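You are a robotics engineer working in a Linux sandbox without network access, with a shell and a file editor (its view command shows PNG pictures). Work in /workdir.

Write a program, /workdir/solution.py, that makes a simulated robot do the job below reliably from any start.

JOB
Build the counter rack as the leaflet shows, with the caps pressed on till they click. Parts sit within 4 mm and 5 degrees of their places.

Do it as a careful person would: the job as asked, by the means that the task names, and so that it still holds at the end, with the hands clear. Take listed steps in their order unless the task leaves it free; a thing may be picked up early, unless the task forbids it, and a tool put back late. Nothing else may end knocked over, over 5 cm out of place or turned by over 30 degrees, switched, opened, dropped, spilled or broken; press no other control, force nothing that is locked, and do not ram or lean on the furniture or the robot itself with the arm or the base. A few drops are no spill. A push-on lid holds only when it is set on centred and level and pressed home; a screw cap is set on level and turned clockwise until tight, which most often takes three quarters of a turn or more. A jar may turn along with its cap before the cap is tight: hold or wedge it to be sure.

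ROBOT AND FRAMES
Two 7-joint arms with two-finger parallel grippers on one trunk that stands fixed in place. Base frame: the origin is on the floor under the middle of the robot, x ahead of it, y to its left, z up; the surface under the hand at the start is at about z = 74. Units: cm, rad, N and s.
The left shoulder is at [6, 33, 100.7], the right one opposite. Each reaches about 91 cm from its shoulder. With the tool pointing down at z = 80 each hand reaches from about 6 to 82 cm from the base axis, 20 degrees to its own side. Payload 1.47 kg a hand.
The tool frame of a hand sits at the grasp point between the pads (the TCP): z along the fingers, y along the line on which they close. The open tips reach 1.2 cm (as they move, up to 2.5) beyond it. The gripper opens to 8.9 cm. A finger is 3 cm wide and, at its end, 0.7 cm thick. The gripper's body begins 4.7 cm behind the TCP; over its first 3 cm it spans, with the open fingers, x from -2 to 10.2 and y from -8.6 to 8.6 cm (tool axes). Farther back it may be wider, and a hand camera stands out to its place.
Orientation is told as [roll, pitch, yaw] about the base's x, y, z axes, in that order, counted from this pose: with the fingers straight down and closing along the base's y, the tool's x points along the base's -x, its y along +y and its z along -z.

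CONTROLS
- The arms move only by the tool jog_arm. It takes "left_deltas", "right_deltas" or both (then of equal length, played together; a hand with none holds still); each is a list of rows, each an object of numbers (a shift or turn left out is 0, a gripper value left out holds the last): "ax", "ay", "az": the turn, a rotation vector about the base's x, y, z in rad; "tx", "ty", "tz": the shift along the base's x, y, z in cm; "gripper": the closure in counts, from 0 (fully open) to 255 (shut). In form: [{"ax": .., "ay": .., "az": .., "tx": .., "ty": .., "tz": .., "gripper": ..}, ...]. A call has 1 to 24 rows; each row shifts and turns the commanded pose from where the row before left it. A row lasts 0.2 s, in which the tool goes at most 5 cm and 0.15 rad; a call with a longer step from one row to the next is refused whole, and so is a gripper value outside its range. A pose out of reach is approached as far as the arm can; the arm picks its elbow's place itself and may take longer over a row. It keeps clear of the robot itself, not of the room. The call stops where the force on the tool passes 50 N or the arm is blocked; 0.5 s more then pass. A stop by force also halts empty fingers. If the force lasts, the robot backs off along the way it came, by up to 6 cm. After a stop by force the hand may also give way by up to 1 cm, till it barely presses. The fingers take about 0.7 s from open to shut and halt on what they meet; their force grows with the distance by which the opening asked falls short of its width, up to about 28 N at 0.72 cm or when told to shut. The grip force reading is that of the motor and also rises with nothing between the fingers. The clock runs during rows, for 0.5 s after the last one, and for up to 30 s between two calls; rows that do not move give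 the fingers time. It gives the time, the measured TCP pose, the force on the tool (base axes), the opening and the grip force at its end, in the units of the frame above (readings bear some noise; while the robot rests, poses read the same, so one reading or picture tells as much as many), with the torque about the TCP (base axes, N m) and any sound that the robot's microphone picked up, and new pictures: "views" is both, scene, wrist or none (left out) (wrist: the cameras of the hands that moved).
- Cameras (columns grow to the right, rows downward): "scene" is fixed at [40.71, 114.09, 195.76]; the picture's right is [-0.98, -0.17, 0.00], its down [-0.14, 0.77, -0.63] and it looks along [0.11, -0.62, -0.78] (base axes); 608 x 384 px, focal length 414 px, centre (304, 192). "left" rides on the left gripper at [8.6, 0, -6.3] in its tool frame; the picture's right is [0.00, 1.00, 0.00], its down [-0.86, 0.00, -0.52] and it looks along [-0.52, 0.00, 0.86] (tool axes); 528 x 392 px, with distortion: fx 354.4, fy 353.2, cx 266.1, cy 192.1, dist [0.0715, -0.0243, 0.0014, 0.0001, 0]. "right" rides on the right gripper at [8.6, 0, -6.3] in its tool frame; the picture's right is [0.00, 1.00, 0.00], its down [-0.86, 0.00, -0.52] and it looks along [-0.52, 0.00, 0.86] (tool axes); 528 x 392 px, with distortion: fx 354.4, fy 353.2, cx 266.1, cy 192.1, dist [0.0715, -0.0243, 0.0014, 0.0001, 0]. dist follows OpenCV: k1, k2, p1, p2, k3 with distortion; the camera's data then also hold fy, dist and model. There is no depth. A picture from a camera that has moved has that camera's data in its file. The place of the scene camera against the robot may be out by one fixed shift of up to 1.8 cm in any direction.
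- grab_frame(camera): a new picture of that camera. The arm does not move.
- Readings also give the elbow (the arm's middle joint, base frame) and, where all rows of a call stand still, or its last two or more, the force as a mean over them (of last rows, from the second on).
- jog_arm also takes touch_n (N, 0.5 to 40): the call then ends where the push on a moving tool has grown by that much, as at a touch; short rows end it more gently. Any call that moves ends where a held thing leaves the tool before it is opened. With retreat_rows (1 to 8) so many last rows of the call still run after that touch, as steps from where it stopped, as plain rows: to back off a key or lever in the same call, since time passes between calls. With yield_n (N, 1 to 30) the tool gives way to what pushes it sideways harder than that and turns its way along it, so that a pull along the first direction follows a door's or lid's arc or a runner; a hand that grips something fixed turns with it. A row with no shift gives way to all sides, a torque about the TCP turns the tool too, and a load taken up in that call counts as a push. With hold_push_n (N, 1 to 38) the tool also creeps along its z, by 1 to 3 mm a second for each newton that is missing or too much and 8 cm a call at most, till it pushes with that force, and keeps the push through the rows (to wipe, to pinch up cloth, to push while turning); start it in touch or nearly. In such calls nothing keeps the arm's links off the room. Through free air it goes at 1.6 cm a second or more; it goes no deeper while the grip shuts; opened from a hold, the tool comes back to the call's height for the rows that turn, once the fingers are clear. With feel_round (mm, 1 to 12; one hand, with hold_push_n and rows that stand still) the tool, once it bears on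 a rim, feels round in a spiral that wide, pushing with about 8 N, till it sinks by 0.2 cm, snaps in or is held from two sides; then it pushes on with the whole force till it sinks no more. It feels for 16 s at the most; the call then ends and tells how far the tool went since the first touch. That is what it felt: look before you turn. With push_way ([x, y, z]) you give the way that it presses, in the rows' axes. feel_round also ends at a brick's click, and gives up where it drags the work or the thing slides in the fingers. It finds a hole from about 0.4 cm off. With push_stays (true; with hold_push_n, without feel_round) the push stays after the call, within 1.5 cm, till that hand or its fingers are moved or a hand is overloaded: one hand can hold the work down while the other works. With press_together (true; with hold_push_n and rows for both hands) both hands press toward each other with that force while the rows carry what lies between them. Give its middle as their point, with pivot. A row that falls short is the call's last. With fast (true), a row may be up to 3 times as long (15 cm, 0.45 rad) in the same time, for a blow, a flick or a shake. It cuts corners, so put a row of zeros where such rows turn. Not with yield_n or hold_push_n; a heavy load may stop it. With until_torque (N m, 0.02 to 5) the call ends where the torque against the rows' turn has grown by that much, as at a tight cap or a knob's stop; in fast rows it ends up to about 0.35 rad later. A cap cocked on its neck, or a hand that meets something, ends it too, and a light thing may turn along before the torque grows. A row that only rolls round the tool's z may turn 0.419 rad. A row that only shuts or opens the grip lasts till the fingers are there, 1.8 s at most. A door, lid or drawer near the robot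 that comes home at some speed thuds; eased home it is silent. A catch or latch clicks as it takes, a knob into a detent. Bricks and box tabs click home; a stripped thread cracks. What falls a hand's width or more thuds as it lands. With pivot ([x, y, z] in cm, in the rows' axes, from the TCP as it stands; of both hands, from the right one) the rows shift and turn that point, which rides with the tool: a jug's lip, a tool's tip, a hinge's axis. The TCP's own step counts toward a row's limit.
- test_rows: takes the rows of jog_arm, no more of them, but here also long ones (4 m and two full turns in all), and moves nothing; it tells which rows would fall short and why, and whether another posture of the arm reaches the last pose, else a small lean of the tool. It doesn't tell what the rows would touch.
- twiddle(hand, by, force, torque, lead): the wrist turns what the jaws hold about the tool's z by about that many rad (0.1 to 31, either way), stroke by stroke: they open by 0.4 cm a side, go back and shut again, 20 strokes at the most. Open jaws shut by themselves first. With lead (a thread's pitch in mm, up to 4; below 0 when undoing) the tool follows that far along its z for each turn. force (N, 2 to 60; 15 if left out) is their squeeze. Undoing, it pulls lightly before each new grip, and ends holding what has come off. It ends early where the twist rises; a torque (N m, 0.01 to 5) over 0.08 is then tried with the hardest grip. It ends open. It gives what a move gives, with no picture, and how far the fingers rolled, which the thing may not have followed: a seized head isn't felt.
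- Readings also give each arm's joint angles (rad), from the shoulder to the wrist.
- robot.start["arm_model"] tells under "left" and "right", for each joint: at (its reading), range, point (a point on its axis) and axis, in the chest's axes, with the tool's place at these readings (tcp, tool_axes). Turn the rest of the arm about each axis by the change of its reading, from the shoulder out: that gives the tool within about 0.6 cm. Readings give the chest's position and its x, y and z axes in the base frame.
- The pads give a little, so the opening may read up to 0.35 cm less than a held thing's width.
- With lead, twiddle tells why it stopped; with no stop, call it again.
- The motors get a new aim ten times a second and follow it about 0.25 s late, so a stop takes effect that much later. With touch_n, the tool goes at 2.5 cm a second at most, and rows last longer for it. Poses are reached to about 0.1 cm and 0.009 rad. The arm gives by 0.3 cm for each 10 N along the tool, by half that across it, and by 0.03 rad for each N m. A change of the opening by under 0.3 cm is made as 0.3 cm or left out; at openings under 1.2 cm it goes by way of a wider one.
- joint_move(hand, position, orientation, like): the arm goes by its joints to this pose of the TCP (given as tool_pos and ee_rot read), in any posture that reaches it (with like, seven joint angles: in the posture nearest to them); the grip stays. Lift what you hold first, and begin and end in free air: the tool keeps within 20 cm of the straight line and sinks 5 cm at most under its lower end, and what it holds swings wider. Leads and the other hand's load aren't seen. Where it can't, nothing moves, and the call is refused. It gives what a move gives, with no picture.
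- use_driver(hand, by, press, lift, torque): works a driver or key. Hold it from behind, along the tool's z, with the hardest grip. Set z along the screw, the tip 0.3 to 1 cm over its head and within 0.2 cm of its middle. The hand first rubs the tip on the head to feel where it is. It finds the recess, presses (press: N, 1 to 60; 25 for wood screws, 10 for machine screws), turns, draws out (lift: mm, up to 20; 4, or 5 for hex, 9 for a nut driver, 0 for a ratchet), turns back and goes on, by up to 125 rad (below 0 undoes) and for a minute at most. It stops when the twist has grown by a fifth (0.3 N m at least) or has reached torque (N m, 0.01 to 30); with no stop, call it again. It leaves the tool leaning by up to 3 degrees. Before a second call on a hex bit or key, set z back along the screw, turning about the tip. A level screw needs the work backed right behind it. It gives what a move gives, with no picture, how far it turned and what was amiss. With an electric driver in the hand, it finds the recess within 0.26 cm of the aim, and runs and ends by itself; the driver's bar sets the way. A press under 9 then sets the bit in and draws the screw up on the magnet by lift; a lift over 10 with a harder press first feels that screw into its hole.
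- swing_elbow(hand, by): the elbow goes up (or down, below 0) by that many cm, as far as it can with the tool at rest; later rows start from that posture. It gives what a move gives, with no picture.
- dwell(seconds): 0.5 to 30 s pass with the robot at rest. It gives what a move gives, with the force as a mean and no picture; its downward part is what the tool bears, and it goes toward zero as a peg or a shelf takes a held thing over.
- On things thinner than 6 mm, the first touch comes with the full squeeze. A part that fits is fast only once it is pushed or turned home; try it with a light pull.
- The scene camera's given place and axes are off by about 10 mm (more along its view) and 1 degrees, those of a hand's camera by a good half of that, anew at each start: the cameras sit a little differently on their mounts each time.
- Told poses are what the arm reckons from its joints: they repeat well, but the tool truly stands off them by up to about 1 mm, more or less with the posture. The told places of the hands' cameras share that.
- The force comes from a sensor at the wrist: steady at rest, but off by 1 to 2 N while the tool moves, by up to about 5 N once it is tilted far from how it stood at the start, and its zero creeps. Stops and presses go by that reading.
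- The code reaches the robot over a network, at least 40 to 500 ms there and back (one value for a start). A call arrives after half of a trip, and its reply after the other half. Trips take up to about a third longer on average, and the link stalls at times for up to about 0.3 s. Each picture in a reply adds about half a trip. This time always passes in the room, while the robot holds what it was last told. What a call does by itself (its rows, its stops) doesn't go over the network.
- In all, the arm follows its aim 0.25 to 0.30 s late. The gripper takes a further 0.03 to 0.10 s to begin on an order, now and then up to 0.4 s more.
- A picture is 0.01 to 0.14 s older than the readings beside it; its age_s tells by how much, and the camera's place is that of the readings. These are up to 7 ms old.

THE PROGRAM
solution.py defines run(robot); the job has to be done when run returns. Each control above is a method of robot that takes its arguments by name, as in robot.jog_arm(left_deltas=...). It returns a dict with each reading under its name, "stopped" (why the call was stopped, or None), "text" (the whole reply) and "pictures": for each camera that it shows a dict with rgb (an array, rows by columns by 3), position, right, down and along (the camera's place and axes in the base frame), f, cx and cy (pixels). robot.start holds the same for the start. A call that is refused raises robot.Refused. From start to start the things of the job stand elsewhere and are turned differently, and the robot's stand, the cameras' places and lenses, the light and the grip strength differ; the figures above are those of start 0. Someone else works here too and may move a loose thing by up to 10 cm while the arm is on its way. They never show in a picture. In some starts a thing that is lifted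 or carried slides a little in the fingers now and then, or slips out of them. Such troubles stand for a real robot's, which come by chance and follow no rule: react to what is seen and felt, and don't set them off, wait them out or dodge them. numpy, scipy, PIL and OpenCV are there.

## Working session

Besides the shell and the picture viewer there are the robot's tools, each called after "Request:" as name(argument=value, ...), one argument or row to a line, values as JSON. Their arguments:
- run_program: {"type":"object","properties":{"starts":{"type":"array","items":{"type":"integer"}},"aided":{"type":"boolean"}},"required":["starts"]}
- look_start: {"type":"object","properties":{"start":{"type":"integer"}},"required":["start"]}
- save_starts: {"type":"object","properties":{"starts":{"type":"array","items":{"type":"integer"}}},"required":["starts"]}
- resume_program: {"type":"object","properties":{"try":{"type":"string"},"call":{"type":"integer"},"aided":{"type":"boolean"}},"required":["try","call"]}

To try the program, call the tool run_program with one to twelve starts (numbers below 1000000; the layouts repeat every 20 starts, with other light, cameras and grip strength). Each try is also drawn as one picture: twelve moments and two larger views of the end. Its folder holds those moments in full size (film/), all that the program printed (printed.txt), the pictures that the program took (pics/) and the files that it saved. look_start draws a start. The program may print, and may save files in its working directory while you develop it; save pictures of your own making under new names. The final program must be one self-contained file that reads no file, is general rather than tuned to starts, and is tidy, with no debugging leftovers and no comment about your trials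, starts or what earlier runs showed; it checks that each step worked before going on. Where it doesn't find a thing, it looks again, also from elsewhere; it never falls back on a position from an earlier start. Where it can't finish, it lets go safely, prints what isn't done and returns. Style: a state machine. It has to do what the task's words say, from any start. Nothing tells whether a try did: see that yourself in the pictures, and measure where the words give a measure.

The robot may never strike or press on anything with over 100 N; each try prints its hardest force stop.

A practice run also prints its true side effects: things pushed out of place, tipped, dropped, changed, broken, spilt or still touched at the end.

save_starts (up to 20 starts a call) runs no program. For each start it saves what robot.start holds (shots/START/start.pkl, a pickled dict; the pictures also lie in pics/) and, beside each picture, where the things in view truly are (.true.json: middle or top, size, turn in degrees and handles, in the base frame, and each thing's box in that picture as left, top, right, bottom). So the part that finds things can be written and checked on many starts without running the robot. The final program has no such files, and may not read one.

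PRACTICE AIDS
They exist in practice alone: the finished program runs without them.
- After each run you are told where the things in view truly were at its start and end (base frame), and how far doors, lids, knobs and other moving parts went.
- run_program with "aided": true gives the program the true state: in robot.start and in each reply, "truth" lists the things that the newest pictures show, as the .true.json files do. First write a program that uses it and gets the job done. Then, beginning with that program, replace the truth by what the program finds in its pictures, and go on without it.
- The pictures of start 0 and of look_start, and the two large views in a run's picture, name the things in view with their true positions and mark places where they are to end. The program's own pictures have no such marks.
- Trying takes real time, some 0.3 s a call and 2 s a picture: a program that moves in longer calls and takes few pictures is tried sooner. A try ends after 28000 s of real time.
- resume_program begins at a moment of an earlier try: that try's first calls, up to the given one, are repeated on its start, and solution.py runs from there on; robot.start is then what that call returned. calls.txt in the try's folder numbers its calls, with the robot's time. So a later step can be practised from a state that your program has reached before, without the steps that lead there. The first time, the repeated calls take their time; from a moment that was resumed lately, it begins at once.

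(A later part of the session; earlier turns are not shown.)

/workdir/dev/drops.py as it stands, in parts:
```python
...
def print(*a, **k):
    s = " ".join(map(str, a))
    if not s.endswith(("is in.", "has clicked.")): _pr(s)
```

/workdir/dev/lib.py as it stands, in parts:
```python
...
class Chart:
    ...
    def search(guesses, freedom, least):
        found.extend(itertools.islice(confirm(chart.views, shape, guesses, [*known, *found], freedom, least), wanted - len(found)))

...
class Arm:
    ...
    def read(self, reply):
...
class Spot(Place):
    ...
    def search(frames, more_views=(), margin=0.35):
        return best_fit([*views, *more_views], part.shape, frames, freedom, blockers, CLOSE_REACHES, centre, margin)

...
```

```bash
cd /workdir; cat dev/src/45_fit.py; sed -n 1,200p dev/common.py | cut -c1-200; cat tmp/ln2.py tmp/v2.py | cut -c1-220
```

```text
# --------------------------------------------------------------------------------------
# Fitting a part's edges to pictures
# --------------------------------------------------------------------------------------

Trace = namedtuple("Trace", "index points slopes offsets weights outline")
Fit = namedtuple("Fit", "frame support count")

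COLOUR_AXES = np.array([[0.33, 0.34, 0.33], [-1.0, 2.0, -1.0], [-0.6, 0.0, 0.6]], np.float32).T
PROFILE_STEP, SAMPLE_PIXELS = 0.5, 5.0
CANDIDATES = 4
TELLING_CONTRAST = {BLUE: 0.11, DARK: 0.11, WOOD: 0.11, LIGHT: 0.11, COOL: 0.06}


def visible_edges(lens, shape, frame, blockers):
    """The edge samples that a camera sees: their numbers, places and outward ways, and which are on the outline."""
    points = apply(frame, shape.points)
    rays = lens.frame[:3, 3] - points
    index = np.nonzero(shape.spacing * lens.focal[0] > SAMPLE_PIXELS * norm(rays))[0]
    points, normals, rays, printed = points[index], shape.normals[index] @ frame[:3, :3].T, unit(rays[index]), shape.printed[index]
    facing = dot(normals, rays[:, None])
    facing[printed] = facing[printed, :1] - 0.15
    seen = (facing.max(1) > 0.1) & lens.holds(lens.project(points), 4)
    index, points, normals, rays, facing = (column[seen] for column in (index, points, normals, rays, facing))
    corner = normals.sum(1)
    free = lens.unblocked(points + 0.03 * corner, [(frame, shape.boxes), *blockers])
    outline = facing.min(1) < 0.0
    outward = unit(cross(cross(normals[:, 0], normals[:, 1]), rays))
    outward *= np.where(dot(outward, np.where(shape.printed[index, None], normals[:, 1], corner)) < 0, -1, 1)[:, None]
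    bulge = np.where(outline[:, None], outward, corner / math.sqrt(2))
    points = points + shape.bevel * (bulge - corner)
    back, eye, tested = inverse(frame), lens.frame[:3, 3], free & outline
    outline[tested] = ~pierces(apply(back, eye), apply(back, 3 * (points + 0.1 * outward)[tested] - 2 * eye), shape.boxes)
    return index[free], points[free], outward[free], outline[free]


def trace(view, shape, frame, blockers, reach):
    """Looks across each visible edge of the model for edges in the picture, up to reach pixels off."""
    index, points, outward, outline = visible_edges(view, shape, frame, blockers)
    if not len(index):
        return None
    pixels = view.project(points)
    gradients = (view.project(points[:, None] + 0.01 * np.eye(3)) - pixels[:, None]) / 0.01
    along = unit(np.einsum("ni,nij->nj", shape.tangents[index] @ frame[:3, :3].T, gradients))
    across = along[:, ::-1] * (1, -1)
    slopes = np.einsum("nij,nj->ni", gradients, across)
    sign = np.where(dot(slopes, outward) < 0, -1, 1)[:, None]
    across, slopes = across * sign, slopes * sign

    steps = np.arange(-reach - 2, reach + 2.01, PROFILE_STEP)
    line = pixels[:, None] + steps[:, None] * across[:, None]
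    profile = sum(sample(view.rgb, line + shift * along[:, None]) for shift in (-1.6, -0.5, 0.5, 1.6)) / 4 @ COLOUR_AXES
    profile[..., 1:] = cv2.blur(np.ascontiguousarray(profile[..., 1:]), (3, 1)) * 0.6
    change = norm(profile[:, 4:] + profile[:, 3:-1] - profile[:, 1:-3] - profile[:, :-4])
    level = profile[:, 2:-2, 0] + 25
    before, peak, after = change[:, :-2], change[:, 1:-1], change[:, 2:]
    contrast = np.where((peak > before) & (peak >= after) & view.holds(line[:, 3:-3], 1), peak / level[:, 1:-1], 0)
    best = np.argsort(-contrast, 1)[:, :CANDIDATES]
    before, peak, after, contrast = (np.take_along_axis(v, best, 1) for v in (before, peak, after, contrast))
    offsets = steps[3:-3][best] + PROFILE_STEP * np.clip((after - before) / (4 * peak - 2 * (before + after) + 1e-6), -1, 1)

    own = view.classes[shape.colour]
    inner, outer = (sample(own, pixels[:, None] + (offsets + side)[..., None] * across[:, None]) for side in (-1.6, 1.8))
    likeness = np.where(outline[:, None], (0.15 + 0.85 * inner) * (1 - 0.35 * outer), 0.08 + 0.62 * inner * outer)
    brightening = np.take_along_axis(profile[:, 5:-1, 0] - profile[:, 1:-5, 0], best, 1) > 0
    likeness = np.where(shape.printed[index, None], brightening * ramp(contrast, 0.1, 0.3), likeness)
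    weights = contrast ** 2 / (contrast ** 2 + TELLING_CONTRAST[shape.colour] ** 2) * likeness
    return Trace(index, points, slopes, offsets, weights, outline)


def motion_slopes(found, centre):
    """Pixels of edge shift for each unit of shift of the part and of turn about the centre."""
    return np.hstack([found.slopes, cross(found.points - centre, found.slopes)])


def associate(offsets, weights, predicted, blur):
    """Soft choice among the picture's edges: for each sample its weight, aim and degree of match."""
    match = weights * np.exp(-0.5 * ((offsets - predicted[..., None]) / blur) ** 2)
    total = match.sum(-1)
    return total / (total + 0.12), (match * offsets).sum(-1) / (total + 1e-12), match.max(-1)


def moved(frame, step, centre):
    return shifted(turned(frame, step[3:], centre), step[:3])


def on_table(shift, spin):
    """The ways in which a thing that rests on a level surface can be off."""
    return np.diag([shift, shift, 0, 0, 0, spin])[:, [0, 1, 5]]


def any_way(shift, spin):
    return np.diag([shift] * 3 + [spin] * 3)


def fit_pose(views, shape, frame, freedom, blockers=(), reaches=(8, 3), centre=None, starts=24):
    """Moves the model onto the pictures' edges.

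    The columns of freedom are the ways in which the pose may be off, each as long as is to be
    expected. The result tells how well the edges match and how many of them are in sight.
    """
    centre = apply(frame, shape.middle) if centre is None else centre
    random = np.random.default_rng(0)
    size = freedom.shape[1]
    state, result = np.zeros(size), Fit(frame, 0.0, 0)
    for number, reach in enumerate(reaches):
        now = moved(frame, freedom @ state, centre)
        found = [t for t in (trace(view, shape, now, blockers, reach) for view in views) if t]
        if sum(len(t.index) for t in found) < 8:
            return Fit(now, 0.0, 0)
        slopes = np.vstack([motion_slopes(t, centre + (freedom @ state)[:3]) for t in found]) @ freedom
        offsets, weights = np.vstack([t.offsets for t in found]), np.vstack([t.weights for t in found])
        telling = np.concatenate([np.where(t.outline | shape.printed[t.index], 1.0, 0.2) for t in found])
        products = (slopes[:, :, None] * slopes[:, None]).reshape(len(slopes), -1)
        steps = random.normal(size=(starts if number == 0 else max(1, starts // 4), size))
        steps *= np.minimum(1, 0.5 * reach / (np.abs(steps @ slopes.T).mean(1, keepdims=True) + 1e-9))
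        steps[0] = 0
        for blur in np.geomspace(max(0.3 * reach, 0.9), 0.7, 9 if reach > 3 else 5):
            share, aim, _ = associate(offsets, weights, steps @ slopes.T, blur)
            share /= (1.5 * blur) ** 2
            information = (share @ products).reshape(-1, size, size) + np.eye(size)
            steps = np.linalg.solve(information, ((share * aim) @ slopes - state)[..., None])[..., 0]
        match = associate(offsets, weights, steps @ slopes.T, 0.8)[2]
        best = np.argmax(match.sum(1) - 0.4 * dot(steps + state, steps + state))
        state = state + steps[best]
        result = Fit(moved(frame, freedom @ state, centre), match[best] @ telling / telling.sum(), telling.sum())
    return result


Unknown = namedtuple("Unknown", "parts freedom centre")
MOUNTING_ERROR = np.diag([0.5, 0.5, 0.8, 0.008, 0.008, 0.008])


def adjust(views, unknowns, scenery, reaches, wobble=0.05, mounting=False):
    """Refines the poses of several parts together with the pictures' own small errors.

    Each unknown moves its parts as one. With mounting, the cameras' mountings are refined too.
    """
    cameras = list(dict.fromkeys(view.camera for view in views))
    freedoms = ([camera.doubt * mounting * MOUNTING_ERROR for camera in cameras] + [any_way(wobble, 0.024 * wobble)] * len(views)
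                + [unknown.freedom for unknown in unknowns])
    ends = np.cumsum([freedom.shape[1] for freedom in freedoms])
    columns = np.split(np.arange(ends[-1]), ends[:-1])
    first_view, first_unknown = len(cameras), len(cameras) + len(views)
    parts = list(dict.fromkeys(part for unknown in unknowns for part in unknown.parts))
    everything = list(dict.fromkeys([*parts, *scenery]))
    state = np.zeros(ends[-1])
    for reach in reaches:
        blocks = []
        for (number, view), part in itertools.product(enumerate(views, first_view), parts):
            found = trace(view, part.shape, part.frame, [other.blocker for other in everything if other is not part], reach)
            if found:
                eye = -motion_slopes(found, view.frame[:3, 3]) @ np.kron(np.eye(2), view.frame[:3, :3])
                motions = {cameras.index(view.camera): eye, number: eye}
                motions.update((k, motion_slopes(found, unknown.centre))
                               for k, unknown in enumerate(unknowns, first_unknown) if part in unknown.parts)
                blocks.append((np.concatenate([columns[k] for k in motions]),
                               np.hstack([motion @ freedoms[k] for k, motion in motions.items()]), found))
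        step = np.zeros_like(state)
        for blur in np.geomspace(max(0.4 * reach, 0.9), 0.7, 7):
            information, pull = np.eye(len(state)), -state
            for used, slopes, found in blocks:
                share, aim, _ = associate(found.offsets, found.weights, slopes @ step[used], blur)
                weighted = slopes.T * share / (1.5 * blur) ** 2
                information[np.ix_(used, used)] += weighted @ slopes
                pull[used] += weighted @ aim
            step = np.linalg.solve(information, pull)
        state = state + step
        changes = [freedom @ step[used] for freedom, used in zip(freedoms, columns)]
        for owner, change in zip([*cameras, *views], changes):
            owner.error = owner.error @ pose(change[:3], turn(change[3:]))
        for unknown, change in zip(unknowns, changes[first_unknown:]):
            for part in unknown.parts:
                part.frame = moved(part.frame, change, unknown.centre)


def calibrate(views, parts, scenery, reaches):
    """Refines the cameras' mountings on parts that rest on the table."""
    adjust(views, [Unknown([part], on_table(1.0, 0.03), part.centre) for part in parts], scenery, reaches, mounting=True)
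import pickle, json, numpy as np, cv2
def load(s): return pickle.load(open(f'/workdir/shots/{s}/start.pkl','rb'))
def truth(s):
    out=[]
    for c in ['scene','left','right']:
        for t in json.load(open(f'/workdir/shots/{s}/pics/000_{c}.true.json'))['things']:
            if not any(o['name']==t['name'] and o['centre']==t['centre'] for o in out): out.append(t)
    return sorted(out,key=lambda t:t['name'])
def save(name,rgb): cv2.imwrite(f'/workdir/tmp/{name}.png',np.ascontiguousarray(rgb[...,::-1]))
def recs(n):
    import glob
    return pickle.load(open(glob.glob(f'/workdir/runs/{n:03d}_*/rec.pkl')[0],'rb'))
def sheet(name,ims,cols=3,k=1.0):
    h=max(i.shape[0] for i in ims); w=max(i.shape[1] for i in ims)
    L=[np.pad(i,((0,h-i.shape[0]),(0,w-i.shape[1]),(0,0))) for i in ims]
    while len(L)%cols: L.append(L[0]*0)
    a=np.vstack([np.hstack(L[i:i+cols]) for i in range(0,len(L),cols)])
    if k!=1: a=cv2.resize(a,None,fx=k,fy=k,interpolation=cv2.INTER_CUBIC if k>1 else cv2.INTER_AREA)
    save(name,a)
def true_parts(T):
    """(shape, frame) from truth list; lying uprights are skipped"""
    import lib as L
    out=[]
    for t in T:
        sh={'rack upright':L.UPRIGHT,'rack beam':L.BEAM,'rack deck':L.DECK,'upright cap':L.CAP,'rack plinth':L.PLINTH,'upright holder':L.HOLDER}.get(t['name'])
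        if sh is None or t['tilt']>3: continue
        R=L.turn(L.Z*(t['yaw']+90*(sh is L.HOLDER))*L.DEG)
        out.append((sh,L.pose(np.array(t['centre'])-R@sh.bounds.mean(1),R)))
    return out
def tool_of(state,h):
    import lib as L
    return L.pose(state[h+'_tool_pos'],L.Rotation.from_euler('xyz',state[h+'_ee_rot']).as_matrix()@L.TOOL_DOWN)
def view_of(r,cams):
    import lib as L
    h=r['h']; fb=L.finger_boxes(r['state'][h+'_opening'])[:8].copy(); fb[...,0]-=.1; fb[...,1]+=.1
    return L.View(r['pic'],cams[h],[(tool_of(r['state'],h),fb)])
def overlay(view,parts,k=2,gamma=0.7,crop=None):
    import lib as L
    im=cv2.resize((255*(view.rgb/255)**gamma).astype(np.uint8),None,fx=k,fy=k,interpolation=cv2.INTER_CUBIC)
    for p in parts:
        i,P,o,ol=L.visible_edges(view,p.shape,p.frame,[q.blocker for q in parts if q is not p])
        for (u,v),a in zip((view.project(P)+.5)*k-.5,ol):
            cv2.circle(im,(int(u*16),int(v*16)),16,(255,0,0) if a else (255,255,0),-1,cv2.LINE_AA,4)
    if crop is not None:
        x0,y0,x1,y1=crop; im=im[int(y0*k):int(y1*k),int(x0*k):int(x1*k)]
    return im
def measure_faces(views,parts,shape,reach=3,blur=0.8):
    """offsets of each box face from the edge residuals"""
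    import lib as L
    n=len(shape.boxes)*6; A=np.eye(n)*1e-2; b=np.zeros(n); D=[]
    for p in parts:
        if p.shape is not shape: continue
        for v in views:
            t=L.trace(v,shape,p.frame,[q.blocker for q in parts if q is not p],reach)
            if not t: continue
            t=L.Trace(*[x[~shape.printed[t.index]] for x in t]); J=np.zeros((len(t.index),n)); g=t.slopes@p.frame[:3,:3]
            for k in range(2):
                N=shape.normals[t.index,k]; ax=np.abs(N).argmax(1); side=(N.sum(1)>0).astype(int)
                J[np.arange(len(ax)),shape.owner[t.index]*6+ax*2+side]=g[np.arange(len(ax)),ax]
            D.append((J,t.offsets,t.weights))
    J,O,W=[np.vstack(x) for x in zip(*D)]; x=np.zeros(n)
    for bl in np.geomspace(reach/2,blur,10):
        s,a,_=L.associate(O,W,J@x,bl); H=(J.T*s)@J+np.eye(n)*10; x=np.linalg.solve(H,(J.T*s)@a)
    return shape.boxes+x.reshape(-1,3,2),np.sqrt(np.diag(np.linalg.inv(H))).reshape(-1,3,2)
def survey(s):
    import glob
    return pickle.load(open(sorted(glob.glob(f'/workdir/runs/00[678]_start{s}/rec.pkl'))[-1],'rb'))
def survey_views(s):
    import lib as L
    cams={'left':L.Camera(),'right':L.Camera()}
    return [L.View(r['pic'],cams[r['h']],r['blockers']) for r in survey(s)]
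def found_parts(s):
    """parts as detected in the recorded survey, or from the truth where there is none"""
    import lib as L, os
    SH={x.name:x for x in (L.PLINTH,L.UPRIGHT,L.BEAM,L.DECK,L.CAP,L.HOLDER,L.LEAFLET)}
    if os.path.exists(f'/workdir/tmp/found{s}.pkl'): return [L.Part(SH[n],f) for n,f in pickle.load(open(f'/workdir/tmp/found{s}.pkl','rb'))]
    P=[L.Part(*p) for p in true_parts(truth(s))]
    if not any(p.shape is L.PLINTH for p in P): P.append(L.Part(L.PLINTH,L.pose((71,10,74),L.turn(-L.Z*np.pi/2))))
    P=[L.Part(p.shape,p.shape.resting(p.frame,74.)) for p in P]
    ref=found_parts(14); d=[p for p in P if p.shape is L.PLINTH][0].centre-ref[0].centre
    return P+[L.Part(p.shape,L.shifted(p.frame,d*(1,1,0))) for p in ref if p.shape in (L.LEAFLET,L.HOLDER) and not any(q.shape is p.shape for q in P)]
class Rec:
    """a recorded look: .view, .parts, .arms, .truth"""
    def __init__(s,run,n,cams=None):
        import lib as L, glob
        d=pickle.load(open(glob.glob(f'/workdir/runs/{run}/rec/{n}.pkl')[0],'rb')); s.d=d; s.h=d['h']
        SH={x.name:x for x in (L.PLINTH,L.UPRIGHT,L.BEAM,L.DECK,L.CAP,L.HOLDER,L.LEAFLET)}
        cam=(cams or {}).get(s.h) or L.Camera()
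        if not cams or s.h not in cams: cam.error=d['error']; cam.table_tone=d['tone']
        if cams is not None: cams[s.h]=cam
        s.view=L.View(d['pic'],cam,d['blockers']); s.truth=d['truth']; s.arms=d['arms']; s.parts=[]
        for nm,f,done in d['parts']:
            s.parts.append(L.Part(SH[nm],f)); s.parts[-1].done=done
def show(run,ns,k=1.5,cols=2,name='a',gamma=.7):
    sheet(name,[overlay(r.view,r.parts,k=k,gamma=gamma) for r in (Rec(run,n) for n in ns)],cols)
def job_at(run,n,robot=None):
    """a Job with the beliefs of a recorded look"""
    import lib as L
    r=Rec(run,n)
    class R: start=load(int(run.split('start')[1])%20); Refused=Exception
    j=L.Job(robot or R()); c=j.cell; c.unseen=[]; c.parts=r.parts
    for a in c.arms:
        d=r.arms[a.name]; a.tool,a.opening,a.joints,a.grip=d['tool'],d['opening'],d['joints'],d['grip']; a.pinch=a.opening
        a.load=None if d['load'] is None else c.parts[d['load']]
    j.places=L.rack_places([p for p in c.parts if p.shape is L.PLINTH][0])
    for pl in j.places:
        pl.part=next((p for p in c.parts if p.done and p.shape is pl.shape and L.norm(p.centre-L.apply(pl.goal(),p.shape.middle))<1.2),None)
    return j
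def job_snap(run,n):
    """a Job with the beliefs of a state snapshot"""
    import lib as L
    d=pickle.load(open(f'/workdir/runs/{run}/snap/{n}.pkl','rb'))
    class R: start=load(int(run.split('start')[1])%20); Refused=Exception
    job=L.Job(R()); cell=job.cell; cell.unseen=[]
    SH={x.name:x for x in (L.PLINTH,L.UPRIGHT,L.BEAM,L.DECK,L.CAP,L.HOLDER,L.LEAFLET)}
    cell.parts=[L.Part(SH[nm],f,dn) for nm,f,dn in d['parts']]; job.places=L.rack_places(cell.parts[0])
    for pl,k in zip(job.places,d['places']): pl.part=None if k is None else cell.parts[k]
    for pl in job.places[-4:]: pl.clicked=bool(pl.part)
    for a in cell.arms:
        e=d['arms'][a.name]; a.tool,a.opening,a.joints,a.grip,a.pinch=e['tool'],e['opening'],e['joints'],e['grip'],e['pinch']; a.aim=a.tool
        a.load=None if e['load'] is None else cell.parts[e['load']]
    return job
import sys,os,time; sys.path.insert(0,'/workdir/dev')
from common import *; import lib as L; from lib import *
np.set_printoptions(precision=2,suppress=True,linewidth=200)
NAMES={UPRIGHT:"rack upright", BEAM:"rack beam", DECK:"rack deck", CAP:"upright cap"}
for arg in sys.argv[1:]:
    run,a,b,sh=arg.split(':'); a,b=int(a),int(b); shape=globals()[sh]
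    ns=sorted(int(f[:-4]) for f in os.listdir(f'runs/{run}/rec')); ns=[n for n in ns if a<n<=b]
    cams={}; R=[Rec(run,n,cams) for n in ns]; V=[r.view for r in R]; known=R[-1].parts
    T={tuple(t['centre']):t['tilt'] for r in R for t in r.truth or () if t['name']==NAMES[shape] and min([norm(p.centre-t['centre']) for p in known if p.shape is shape]+[9])>1.5}
    t=time.time(); G=leaning_guesses(V,shape,known); print(arg,'%.1fs'%(time.time()-t),T)
    for s,(f,) in sorted(G,key=lambda g:-g[0])[:4]: print('   %.2f'%s,apply(f,shape.bounds.mean(1)),f[:3,2],f[:3,0])
    for p in itertools.islice(confirm(V,shape,G,known,any_way(.4,.04),NEW_SUPPORT),1): print('  FOUND',apply(p.frame,shape.bounds.mean(1)),p.frame[:3,2], fit_pose(V,shape,p.frame,any_way(.1,.01),[q.blocker for q in known
import sys; sys.path.insert(0,'/workdir/dev')
from common import *
ims=[]
for a in sys.argv[2:]:
    run,ns=a.split(':')
    for n in ns.split(','):
        r=Rec(run,int(n)); ims.append(overlay(r.view,r.parts,k=float(sys.argv[1].split('x')[0]),gamma=.7))
sheet('a',ims,int(sys.argv[1].split('x')[1]))
```

```bash
cd /workdir; cat > tmp/real.py <<'E'
import glob,re
for f in sorted(glob.glob('runs/0[12][1234]_start*/log.txt')):
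    L=open(f).read().split('\n')
    for i,l in enumerate(L):
        if 'slipped out' in l and '(test)' not in l and '!!' in l:
            prev=[x for x in L[max(0,i-4):i] if '->' in x][-1:]
            st=next((x for x in L[i:] if 'stock' in x),'')
            pos=re.search(r'(jog|move) \w.*?-> (\[.*?\])',prev[0]) if prev else None
            print(f[5:-8], re.sub(' +',' ',l.split('sup')[0])[:60].replace('slipped out of the fingers',''), pos and pos.group(1), pos and re.sub(' +',' ',pos.group(2)), '=>', re.sub(' +',' ',st.split(']',2)[-1])[:70])
E
python3 tmp/real.py; for s in 5 8 9; do echo == $s; grep -E "DROP|stock|GIVE_UP" runs/023_start$s/log.txt | sed -e 's/  */ /g' | cut -c1-110 | awk '{k=$0; sub(/^[^]]*\][^]]*\]/,"",k); k=substr(k,1,7); if(!(k in seen)|| /DROP/){print}; seen[k]=1}' | tail -n +2; done
```

```text
013_start0 [481 1049s] !! SET_DOWN the deck   move [ 66.55 12.32 105.2 ] => 
013_start18 [527 1045s] !! PICK the beam   jog [ 63.7 -25.74 81.02] =>  b[ 63.4 -23.1 74.7][-0. -1. 0.]
013_start9 [736 1567s] !! INSERT the cap   move [ 58.27 -11.97 99.55] =>  c[ 44.3 -26.2 75.4][-0. -1. -0.]
013_start9 [866 1844s] !! INSERT the cap   move [ 58.47 -5.7 104.04] =>  c[ 68.7 -17.8 74.9]
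014_start34 [267 508s] !! PICK the deck   jog [ 68.15 -55.16 80.95] =>  d[ 70.9 -48.8 75.4]
021_start35 [675 1288s] !! PICK the deck   jog [63.73 32.23 81.2 ] =>  d[64. 25.3 75.4]
021_start43 [726 1158s] !! PICK the cap   jog [ 46.67 -17.83 81.42] =>  c[ 46.7 -17.9 74.9]
022_start33 [146 286s] !! INSERT the upright   move [ 82.69 7.93 102.3 ] =>  u[77.7 -4.9 75.9][ 0.1 -1. 0.1]
022_start33 [299 553s] !! INSERT the beam   move [ 59.3 -32.09 100.79] =>  b[ 58.9 -29.9 76.2][-0.1 1. -0.1] c[39.4 11.6 74.9]
022_start36 [542 922s] !! INSERT the beam   move [ 76.72 -27.8 89.77] =>  b[ 75.2 -28.2 74.7][-0. -1. -0.]
022_start41 [550 999s] !! INSERT the deck   move [ 64.07 18.06 106.02] => 
023_start0 [772 1500s] !! INSERT the deck   move [ 62.74 37.97 105.85] =>  d[64.1 41.1 75.4]
023_start0 [817 1584s] !! INSERT the deck   move [ 68.97 36.55 104.13] =>  d[72.5 33.7 75.4]
023_start4 [232 464s] !! INSERT the beam   move [ 62.51 -44.81 81.77] =>  b[ 59.7 -44.9 75.1]
023_start4 [514 1002s] !! PICK the deck   jog [49.5 44.8 81.23] =>  d[49.7 51.8 75.4]
== 5
[194 356s] DROP beam [ 57. -22.51 92.73] [0.21 0.13 0.97]
[236 424s] stock [201, 236] b[ 57.2 -33.8 74.7][-0. -1. -0.] c[ 43.6 -19.6 74.9][-0. 0. -1.]
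[245 457s] DROP beam [ 56.49 -19.55 94.5 ] [0.39 0.06 0.92]
[283 509s] stock [251, 283] b[ 55.2 -18. 76.5][-0.2 1. -0.1]
[405 757s] DROP deck [ 64.5 -51.85 80.44] [ 0. -0. 1.]
[439 811s] stock [412, 439] d[ 65.4 -50.7 75.4]
[621 1103s] DROP beam [ 44.95 9.2 102.49] [-0.19 0.89 0.4 ]
[669 1175s] stock [629, 669] b[44.9 9.4 75.1][-0. 0. -1.]
[934 1576s] DROP deck [ 60.59 -5.9 104.95] [ 0.04 -0.29 0.96]
[972 1638s] stock [942, 972] d[43.4 -4.7 75.4][ 0. -0. -1.]
[1001 1707s] stock [978, 1001]
[1103 1884s] stock [1073, 1103] d[43.6 -4.6 75.4][ 0. -0. -1.]
[1344 2249s] stock [1315, 1344] d[43.3 -4.7 75.4][ 0. -0. -1.]
[1492 2476s] stock [1462, 1492] d[43.5 -4.7 75.4][ 0. -0. -1.]
[1745 2863s] GIVE_UP cpu 284
== 8
[78 144s] stock [48, 78] c[80.1 -6.9 74.9]
[225 421s] DROP upright [ 76.6 18.58 108.43] [-0.06 -0.09 0.99]
[274 486s] stock [239, 274] u[86.9 20.4 75. ][ 0. 1. -0.]
[999 1574s] GIVE_UP cpu 159
== 9
```

```bash
cd /workdir; python3 tmp/v2.py 0.62x4 023_start0:891,893,895,897 023_start2:666,668,670,672 023_start4:456,458,460,462 2>&1 | tail -3; ls runs/023_start0/rec | sort -n | awk '$1+0>880 && $1+0<900' | tr '\n' ' '; echo; ls runs/023_start2/rec | sort -n | awk '$1+0>655 && $1+0<675' | tr '\n' ' '; echo;  ls runs/023_start4/rec | sort -n | awk '$1+0>445 && $1+0<465' | tr '\n' ' '; echo; ls runs/023_start5/rec | sort -n | awk '$1+0>955 && $1+0<975' | tr '\n' ' '; echo; ls runs/022_start41/rec | sort -n | awk '$1+0>560 && $1+0<600' | tr '\n' ' '; echo; grep -v -E "jog|move" runs/023_start9/log.txt | sed -e 's/  */ /g' | cut -c1-150 | grep -A12 -m1 -B12 "no spot"
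```

```text
    d=pickle.load(open(glob.glob(f'/workdir/runs/{run}/rec/{n}.pkl')[0],'rb')); s.d=d; s.h=d['h']
                       ~~~~~~~~~~~~~~~~~~~~~~~~~~~~~~~~~~~~~~~~~~~~~^^^
IndexError: list index out of range
883.pkl 885.pkl 887.pkl 889.pkl 891.pkl 893.pkl 895.pkl 897.pkl 
656.pkl 658.pkl 661.pkl 665.pkl 672.pkl 
447.pkl 449.pkl 451.pkl 453.pkl 455.pkl 457.pkl 459.pkl 462.pkl 
958.pkl 960.pkl 962.pkl 964.pkl 966.pkl 968.pkl 970.pkl 972.pkl 
561.pkl 563.pkl 565.pkl 568.pkl 570.pkl 572.pkl 574.pkl 576.pkl 578.pkl 581.pkl 586.pkl 593.pkl 595.pkl 597.pkl 599.pkl 
```

```bash
cd /workdir; python3 tmp/v2.py 0.62x5 023_start0:883,891,893,895,897 023_start2:656,658,661,665,672 023_start4:447,455,457,459,462 023_start5:962,966,968,970,972 2>&1 | tail -3; grep -E "\!\!|DROP|GIVE|LET_GO|put |pick " runs/023_start9/log.txt | sed -e 's/  */ /g' | cut -c1-150 | tail -n +14 | head -24
```

```text
grep: warning: stray \ before !
grep: warning: stray \ before !
```

View /workdir/tmp/a.png

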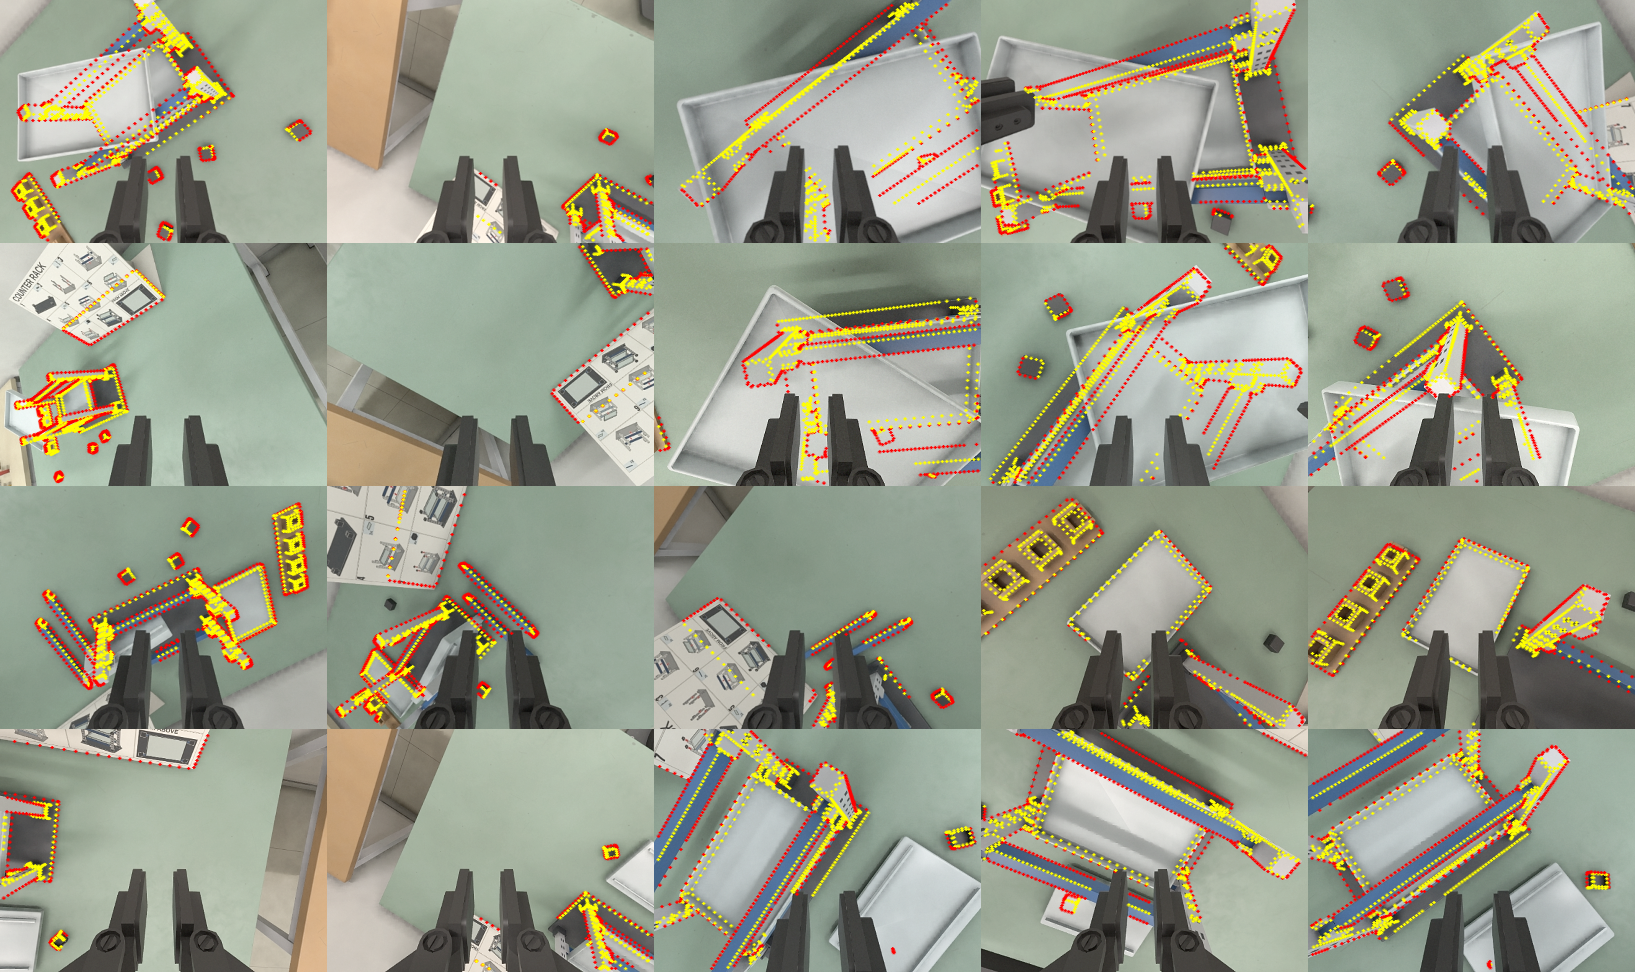

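```bash
cd /workdir; ls runs/023_start9 | tr '\n' ' '; wc -l runs/023_start9/printed.txt; tail -c 600 runs/023_start9/printed.txt; echo; ls -d runs/023_*; echo; grep -E "!!|DROP|GIVE|LET_GO|put |pick " runs/023_start4/log.txt | sed -e 's/  */ /g' | cut -c1-130 | tail -n 30 | head -14
```

```text
calls.txt film film.png log.txt moves.pkl pics printed.txt rec snap solution.py 923 runs/023_start9/printed.txt
3 -3.4] op 0.31 STOP stopped in row 6 (left hand) 
[895 1660s]     jog L G215 -> [ 64.29 -15.98  81.68] F [ 2.9  0.1 -3.1] op 1.39  
[896 1663s]     jog L [ 0.08 -0.03  3.93 -0.01  0.   -0.01] -> [ 64.37 -15.98  85.55] F [ 3.  -0.1 -4.5] op 1.39  
[896 1663s] LEAVE cpu 267
[897 1664s]     move L  -> [ 66.33 -15.89  98.33] F [ 3.  -0.3 -6.6] op 1.39  
[898 1666s]     move L  -> [ 65.51  24.81 119.2 ] F [ 2.1  0.2 -3.8] op 1.39  heard: thud
[899 1668s]     move L  -> [ 46.47  43.34 115.15] F [-0.5  0.2 -0.3] op 1.39  
[900 1670s]     move R  -> [ 36.86 -44.31 122.78] F [ 0.5  0.1 -0.4] op 1.5  

runs/023_start0
runs/023_start1
runs/023_start13
runs/023_start2
runs/023_start4
runs/023_start5
runs/023_start8
runs/023_start9

[470 916s] put left table [56.21 52.09 74. ] cost 1.1 drop 0.0 z [-0. 0. -1.]
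[484 941s] pick left deck [56. 51.66 75.4 ] cost 26.2 at [0. 7.05 3.7 ] z [-0. 0. -1.] y [-0. -1. -0.] 0.3
[493 960s] put left table [49.63 51.49 74. ] cost 0.4 drop 0.0 z [ 0. 0. -1.]
[506 985s] pick left deck [49.71 51.69 75.4 ] cost 26.1 at [ 0. -7.05 3.7 ] z [-0. 0. -1.] y [-0. -1. -0.] 0.3
[514 1002s] !! PICK the deck slipped out of the fingers sup 0.56 n 52
[546 1052s] pick left deck [49.66 51.8 75.4 ] cost 26.4 at [ 0. -7.05 3.7 ] z [-0. 0. -1.] y [-0. -1. -0.] 0.3
[553 1068s] put left table [49.44 52.97 74. ] cost 0.3 drop 0.0 z [ 0. 0. -1.]
[569 1100s] pick left deck [49.45 53.12 75.4 ] cost 26.2 at [ 0. -7.05 3.7 ] z [-0. 0. -1.] y [0. 1. 0.] 0.3
[578 1118s] put left table [46.93 52.36 74. ] cost 0.2 drop 0.0 z [ 0. 0. -1.]
[596 1149s] pick left deck [46.92 52.49 75.4 ] cost 26.8 at [-0.37 -7.05 4.32] z [ 0.17 -0. -0.98] y [-0. -1. -0.] 0.3
[605 1168s] put left table [49.16 52.72 74. ] cost 0.2 drop 0.0 z [ 0.17 0. -0.99]
[618 1192s] pick left deck [49.17 52.76 75.4 ] cost 26.6 at [ 0. -7.05 4.35] z [-0. 0. -1.] y [-0. -1. -0.] 0.3
[627 1212s] put left table [46.55 51.54 74. ] cost 0.2 drop 0.0 z [-0. 0. -1.]
[645 1241s] pick left deck [46.63 51.52 75.4 ] cost 26.2 at [0. 7.05 3.7 ] z [-0. 0. -1.] y [-0. -1. -0.] 0.3
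```

```bash
cd /workdir; grep -a -E "!!|DROP|GIVE|LET_GO|put |pick |stock" runs/023_start9/log.txt | sed -e 's/  */ /g' | cut -c1-140 | tail -n 42 | awk '{k=substr($0,index($0,"]")+1,40)} k!=p{print} {p=k}' | head -24; grep -a -n -E "seated|INSPECT|Not done|no longer" runs/022_start47/log.txt | sed -e 's/  */ /g' | cut -c1-160 | tail -14
```

```text
151:[140 253s] seated [139, 140] [-0.02 -0.01 0.05] [-0.5 -0. 0.1] misfit 0.08 err [-0.07 0.09 0.11] tilt 0.5/0
188:[172 310s] seated [170, 172] [ 0. -0.07 0.06] [-0.1 -0. 0.6] misfit 0.10 err [-0.12 -0.02 0.11] tilt 0.1/0
233:[213 386s] seated [210, 213] [-0. -0.07 0.12] [-0.2 -0.7 -0.3] misfit 0.17 err [-0.26 -0.04 0.02] tilt 0.7/0
282:[258 470s] seated [254, 258] [0.03 0.02 0.04] [ 0.1 -1.3 0. ] misfit 0.06 err [-0.08 0.05 -0.06] tilt 1.3/0
356:[327 592s] seated [323, 327] [-0.07 -0.1 -0.01] [-0.4 -0.3 0.1] misfit 0.17 err [-0.07 0.05 0.01] tilt 0.4/0
426:[385 694s] !! INSERT the upright is no longer where it was sup 0.66 n 128
483:[446 784s] seated [443, 446] [ 0.02 -0.09 0.13] [-0.1 -1.5 -0.2] misfit 0.18 err [-0.15 -0.06 0.03] tilt 1.5/0
556:[515 887s] seated [511, 515] [-0.05 -0.15 0.09] [-0. 0.7 0.3] misfit 0.21 err [-0.13 -0.12 -0.01] tilt 0.7/0
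687:[642 1043s] seated [614, 642] [-0.04 0.12 -0.16] [-0.1 -0.4 -0. ] misfit 0.26 err [-0.14 -0.04 -0.07] tilt 0.4/0
718:[667 1095s] seated [666, 667] [ 0.17 -0. 0.07] [ 0.5 -0.6 0.5] misfit 0.20 err [-0.13 0.02 -0.03] tilt 1.1/1
763:[703 1152s] seated [702, 703] [ 0.01 -0.03 0.08] [-0.4 -0. -1.1] misfit 0.11 err [-0.19 0.12 -0.01] tilt 0.5/0
806:[738 1212s] seated [737, 738] [0.12 0.05 0.15] [ 0.4 -0.6 0.5] misfit 0.21 err [-0.04 0.03 0.05] tilt 1.0/0
850:[773 1267s] seated [772, 773] [-0.03 0.03 0.14] [-0.3 -0.4 0. ] misfit 0.16 err [-0.08 0.08 0.04] tilt 0.6/0
866:[784 1287s] INSPECT cpu 141
```

```bash
cd /workdir; cat dev/src/55_motion.py | sed -n 1,75p; cat dev/resume.py
```

```text
# --------------------------------------------------------------------------------------
# Postures and paths
# --------------------------------------------------------------------------------------

LEVERS = np.array([70.0, 70.0, 50.0, 50.0, 32.0, 32.0, 14.0])
JOINT_COSTS = np.array([0.35, 0.35, 0.3, 0.2, 0.25, 0.2, 0.12])
EASY_LOW, EASY_HIGH = np.array([(-2.85, -1.8, -2.85, 0.7, -2.85, -0.8, -2.85), (2.85, 1.85, 2.85, 2.7, 2.85, 1.9, 2.85)])
CREEP = 0.25
Reach = namedtuple("Reach", "costs joints")


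def discomfort(kinematics, joints):
    """Cost of a posture: a low elbow, a stretched arm or a joint near its limit."""
    points = kinematics.frames(joints)[0]
    stretch = norm(points[:, 4] - points[:, 0]) - kinematics.upper - kinematics.fore
    return (0.04 * (kinematics.upper + points[:, 0, 2] - points[:, 3, 2]) + 1.2 * ramp(stretch, -3.0, 0.0)
            + 1.5 * (1 - ramp(kinematics.slack(joints), 0.1, 0.5)) + 0.3 * ramp(np.abs(joints[:, [0, 2]]), 1.5, 3.0).sum(1))


def best_of_each(index, costs, count):
    """Positions of the cheapest few entries for each value of the index."""
    order = np.lexsort((costs, index))
    order = order[np.isfinite(costs[order])]
    rank = np.arange(len(order)) - np.searchsorted(index[order], index[order])
    return order[rank < count]


def follow_paths(space, paths, anchor, body, joints):
    """From the postures at the anchors of the paths: the least gap on the way, and the first posture."""
    kinematics, gaps = space.kinematics, np.full(len(joints), FAR)
    for steps in (range(anchor + 1, paths.shape[1]), range(anchor - 1, -1, -1)):
        now = joints
        for step in steps:
            before, (now, short) = now, kinematics.follow(now, paths[:, step], 4)
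            failed = (short > 0.05) | (kinematics.slack(now) < 0.1) | (np.abs(now - before).max(1) > 0.9)
            gaps = np.where(failed, -FAR, np.minimum(gaps, space.arm_gaps(now, body)))
    return gaps, now


def reach_along(space, paths, body, present, wanted=None, anchor=-1):
    """For each path of tool poses, its cost and the posture to begin it in.

    The postures are sought at one pose of the path, the anchor, and followed to both of its ends.
    The cheapest are tried first and, where none of them will do, some of all the others.
    """
    kinematics, anchor = space.kinematics, anchor % paths.shape[1]
    wanted = np.arange(len(paths)) if wanted is None else np.nonzero(wanted)[0]
    result = Reach(np.full(len(paths), np.inf), np.zeros((len(paths), 7)))
    index, joints = kinematics.solve(paths[wanted, anchor], 48)
    index, costs = wanted[index], discomfort(kinematics, joints) + np.abs(joints - present) @ JOINT_COSTS
    untried = np.ones(len(index), bool)
    for spread in (1.5, 30.0):
        untried &= np.isinf(result.costs[index])
        keep = best_of_each(index, np.where(untried, costs + spread * np.random.default_rng(0).random(len(costs)), np.inf), 10)
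        untried[keep] = False
        gaps = space.arm_gaps(joints[keep], body)
        roomy = best_of_each(index[keep], np.where(gaps > 0.3, costs[keep] - 0.3 * gaps, np.inf), 3)
        keep, gaps = keep[roomy], gaps[roomy]
        if len(keep):
            on_the_way, first = follow_paths(space, paths[index[keep]], anchor, body, joints[keep])
            gaps = np.minimum(gaps, on_the_way)
            totals = np.where(gaps > 0.3, costs[keep] + 0.3 * (FAR - gaps), np.inf)
            best = best_of_each(index[keep], totals, 1)
            result.costs[index[keep[best]]], result.joints[index[keep[best]]] = totals[best], first[best]
    return result


def postures_between(a, b, spacing=2.5):
    return np.linspace(a, b, int(norm((b - a) * LEVERS) / spacing) + 2)


def find_path(space, body, start, goal, clearance, limits):
    """Postures that lead from start to goal by straight moves of the joints, or None.

    The path keeps its clearance, except near an end that has less. The limits are the least x and
"""resume.py RUN N [addon.py]: solution.py that takes up the beliefs of snapshot N (state entry after call N) of a run"""
import sys,pickle,os,subprocess
sys.path.insert(0,'/workdir/dev')
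from common import *
run,n=sys.argv[1],int(sys.argv[2])
d=pickle.load(open(f'/workdir/runs/{run}/snap/{n}.pkl','rb'))
def plain(x):
    if isinstance(x,np.ndarray): return x.tolist()
    if isinstance(x,dict): return {k:plain(v) for k,v in x.items()}
    if isinstance(x,(list,tuple)): return [plain(v) for v in x]
    return x.item() if isinstance(x,np.generic) else x
d['model']=load(int(run.split('start')[1])%20)['arm_model']
open('/workdir/tmp/_resume.py','w').write('_SNAP = '+repr(plain(d))+'''
def _restored(robot):
    start = dict(robot.dwell(seconds=0.5)); start["arm_model"] = _SNAP["model"]
    class R:
        Refused = robot.Refused
        def __getattr__(s, name): return getattr(robot, name)
    r = R(); r.start = start
    job = Job(r); cell = job.cell; cell.unseen = []
    SH = {x.name: x for x in (PLINTH, UPRIGHT, BEAM, DECK, CAP, HOLDER, LEAFLET)}
    cell.parts = [Part(SH[name], np.array(frame), done) for name, frame, done in _SNAP["parts"]]
    job.places = rack_places(cell.parts[0])
    for place, k in zip(job.places, _SNAP["places"]): place.part = None if k is None else cell.parts[k]
    for place in job.places[-4:]: place.clicked = bool(place.part)
    job.lost = [Part(SH[name], np.array(f)) if k is None else cell.parts[k] for name, f, k in _SNAP["lost"]]
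    job.unsure, job.clearing = _SNAP["unsure"], _SNAP["clearing"]
    for arm in cell.arms:
        d = _SNAP["arms"][arm.name]; arm.camera.error, arm.camera.table_tone = np.array(d["error"]), np.array(d["tone"])
        arm.way_back = [np.array(v) for v in d["way_back"]]
        if d["load"] is not None:
            arm.load, arm.grip, arm.pinch = cell.parts[d["load"]], np.array(d["grip"]), d["pinch"]; arm.load.frame = arm.tool @ arm.grip
        arm.withdraw()
    _NOW["n"] += %d + 1
    return job
def run(robot):
    job = _restored(robot)
    job.run(State.SURVEY if job.unsure else State.ROUTE if job.carrier else State.CHOOSE)
'''%n)
subprocess.run(['python3','/workdir/dev/build.py','/workdir/dev/log.py','/workdir/tmp/_resume.py',*sys.argv[3:]])
```

```bash
cd /workdir; grep -a -c "" runs/023_start9/log.txt; grep -a -E "no spot|DROP|GIVE|LET_GO| put | pick |stock" runs/023_start9/printed.txt | sed -e 's/  */ /g' | cut -c1-140 | awk '{k=substr($0,index($0,"]")+1,40)} k!=p{print} {p=k}' | tail -22; cp runs/023_start9/printed.txt runs/023_start9/log.txt; dev/sl 022_start47 372 386 170
```

```text
0
SET_DOWN: there is no spot to set the deck down
[867 1610s] stock [850, 867]
[867 1610s] !! SET_DOWN there is no spot to set the deck down sup 0.33 n 139
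SET_DOWN: there is no spot to set the deck down
[867 1610s] !! SET_DOWN there is no spot to set the deck down sup 0.33 n 139
SET_DOWN: there is no spot to set the deck down
[867 1610s] !! SET_DOWN there is no spot to set the deck down sup 0.33 n 139
SET_DOWN: there is no spot to set the deck down
[880 1632s] stock [870, 880]
[880 1632s] !! SET_DOWN there is no spot to set the deck down sup 0.33 n 139
SET_DOWN: there is no spot to set the deck down
[880 1632s] !! SET_DOWN there is no spot to set the deck down sup 0.33 n 139
SET_DOWN: there is no spot to set the deck down
[880 1632s] !! SET_DOWN there is no spot to set the deck down sup 0.33 n 139
SET_DOWN: there is no spot to set the deck down
[893 1655s] stock [883, 893]
[893 1655s] !! SET_DOWN there is no spot to set the deck down sup 0.33 n 139
SET_DOWN: there is no spot to set the deck down
[893 1655s] GIVE_UP cpu 267
[893 1655s] !! GIVE_UP there is no spot to set the deck down sup 0.33 n 139
GIVE_UP: there is no spot to set the deck down
[893 1655s] LET_GO cpu 267
373 move R -> [53.53 -10.78 117.19] F [-.1 -.4 -.8] op 1.52 
373 REFUSED joint_move it found no way there; nothing moved
374 move R -> [53.07 -10.79 116.83] F [-.7 .1 -.5] op 1.52 
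375 move R -> [52.68 -10.76 116.5] F [-.2 -1. -.7] op 1.52 
375 REFUSED joint_move it found no way there; nothing moved
376 move R -> [43.83 -9.4 120.58] F [-.3 -.7 -.6] op 1.52 
377 move R -> [44.4 -7.22 117.11] F [-.9 -.3 0] op 1.52 
379 load [372, 378] 379 [-.07 .11 .09] [-.1 -.3 -.1] sup .66 n 128
379 work [-.05 .1 .1] [.1 -.2 .2] err [-.09 .03 .01] tilt .3/1 err [-.12 -.01 .06] tilt .1/0
380 jog L [.1 -.07 -.09 0 .01 0] -> [66.23 -4.19 100.73] F [.1 .1 -.6] op 2.2 
381 jog L [0 0 -5.39] -> [66.22 -4.24 95.31] F [0 .5 -.6] op 2.2 
383 move R -> [64.96 -20.94 114.43] F [.7 -.1 -1.] op 1.52 
385 faint upright [72.36 3.6 85.96] [382, 384] sup .17 n 80 GONE
385 !! INSERT the upright is no longer where it was sup .66 n 128
386 jog L [0 0 5.39] -> [66.26 -4.16 100.66] F [.3 .4 -.7] op 2.2 
386 SURVEY cpu 93
```

```bash
cd /workdir; cat runs/023_start9/printed.txt > runs/023_start9/log.txt; grep -a -E "!!|DROP| put | pick |stock| load " runs/023_start9/printed.txt | sed -e 's/  */ /g' | cut -c1-140 | grep -a -B14 -m1 "no spot"; python3 tmp/v2.py 0.9x3 022_start47:382,384 022_start47:$(ls runs/022_start47/rec | sort -n | tail -4 | sed 's/.pkl//' | tr '\n' ',' | sed 's/,$//')
```

```text
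[643 1191s] load [634, 642] 643 [ 0.11 -0.09 -0.06] [-0.2 -0. -0.3] sup 0.67 n 41
[650 1208s] pick right beam [ 63.98 -19.62 75.1 ] cost 4.8 at [-0.65 0. 2.41] z [ 0.26 -0. -0.97] y [-0. -1. -0.] 1.4
[658 1226s] put right lower near beam [59.39 9.93 81.19] cost 1.6 drop 0.0 z [ 0. 0.26 -0.97]
[675 1261s] load [671, 674] 675 [-0.13 0.18 -0.01] [-0. -0.4 0.2] sup 0.72 n 147
[688 1286s] load [684, 687] 688 [-0.01 0. -0.01] [ 0.1 -0. 0.1] sup 0.60 n 101
[696 1307s] pick right deck [ 61.69 -40.42 75.4 ] cost 3.5 at [-0.37 7.05 4.32] z [ 0.17 -0. -0.98] y [-0. -1. -0.] 0.3
[704 1322s] put right lower deck [66.08 9.88 81.63] cost 1.9 drop 0.0 z [-0. 0.17 -0.98]
[706 1325s] DROP deck [ 68.89 -4.59 107.7 ] [-0.03 0. 1. ]
[708 1328s] !! INSERT the deck slipped out of the fingers (test) sup 0.59 n 102
[744 1386s] stock [712, 744] d[65.8 -5.4 82.2][ 0.1 0.8 -0.6]
[744 1386s] pick left deck [65.79 -5.38 82.24] cost 32.7 at [10.65 -0.35 3.58] z [-0. -0.77 -0.64] y [1. 0. 0.] 0.3
[748 1410s] !! PICK the deck is no longer where it was sup 0.28 n 139
[787 1472s] stock [755, 787] d[65.8 -5.4 82.2][ 0.1 0.8 -0.6]
[787 1472s] pick left deck [65.8 -5.36 82.22] cost 32.7 at [10.65 -0.35 3.58] z [-0. -0.77 -0.64] y [1. 0. 0.] 0.3
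[796 1491s] !! SET_DOWN there is no spot to set the deck down sup 0.33 n 139
```

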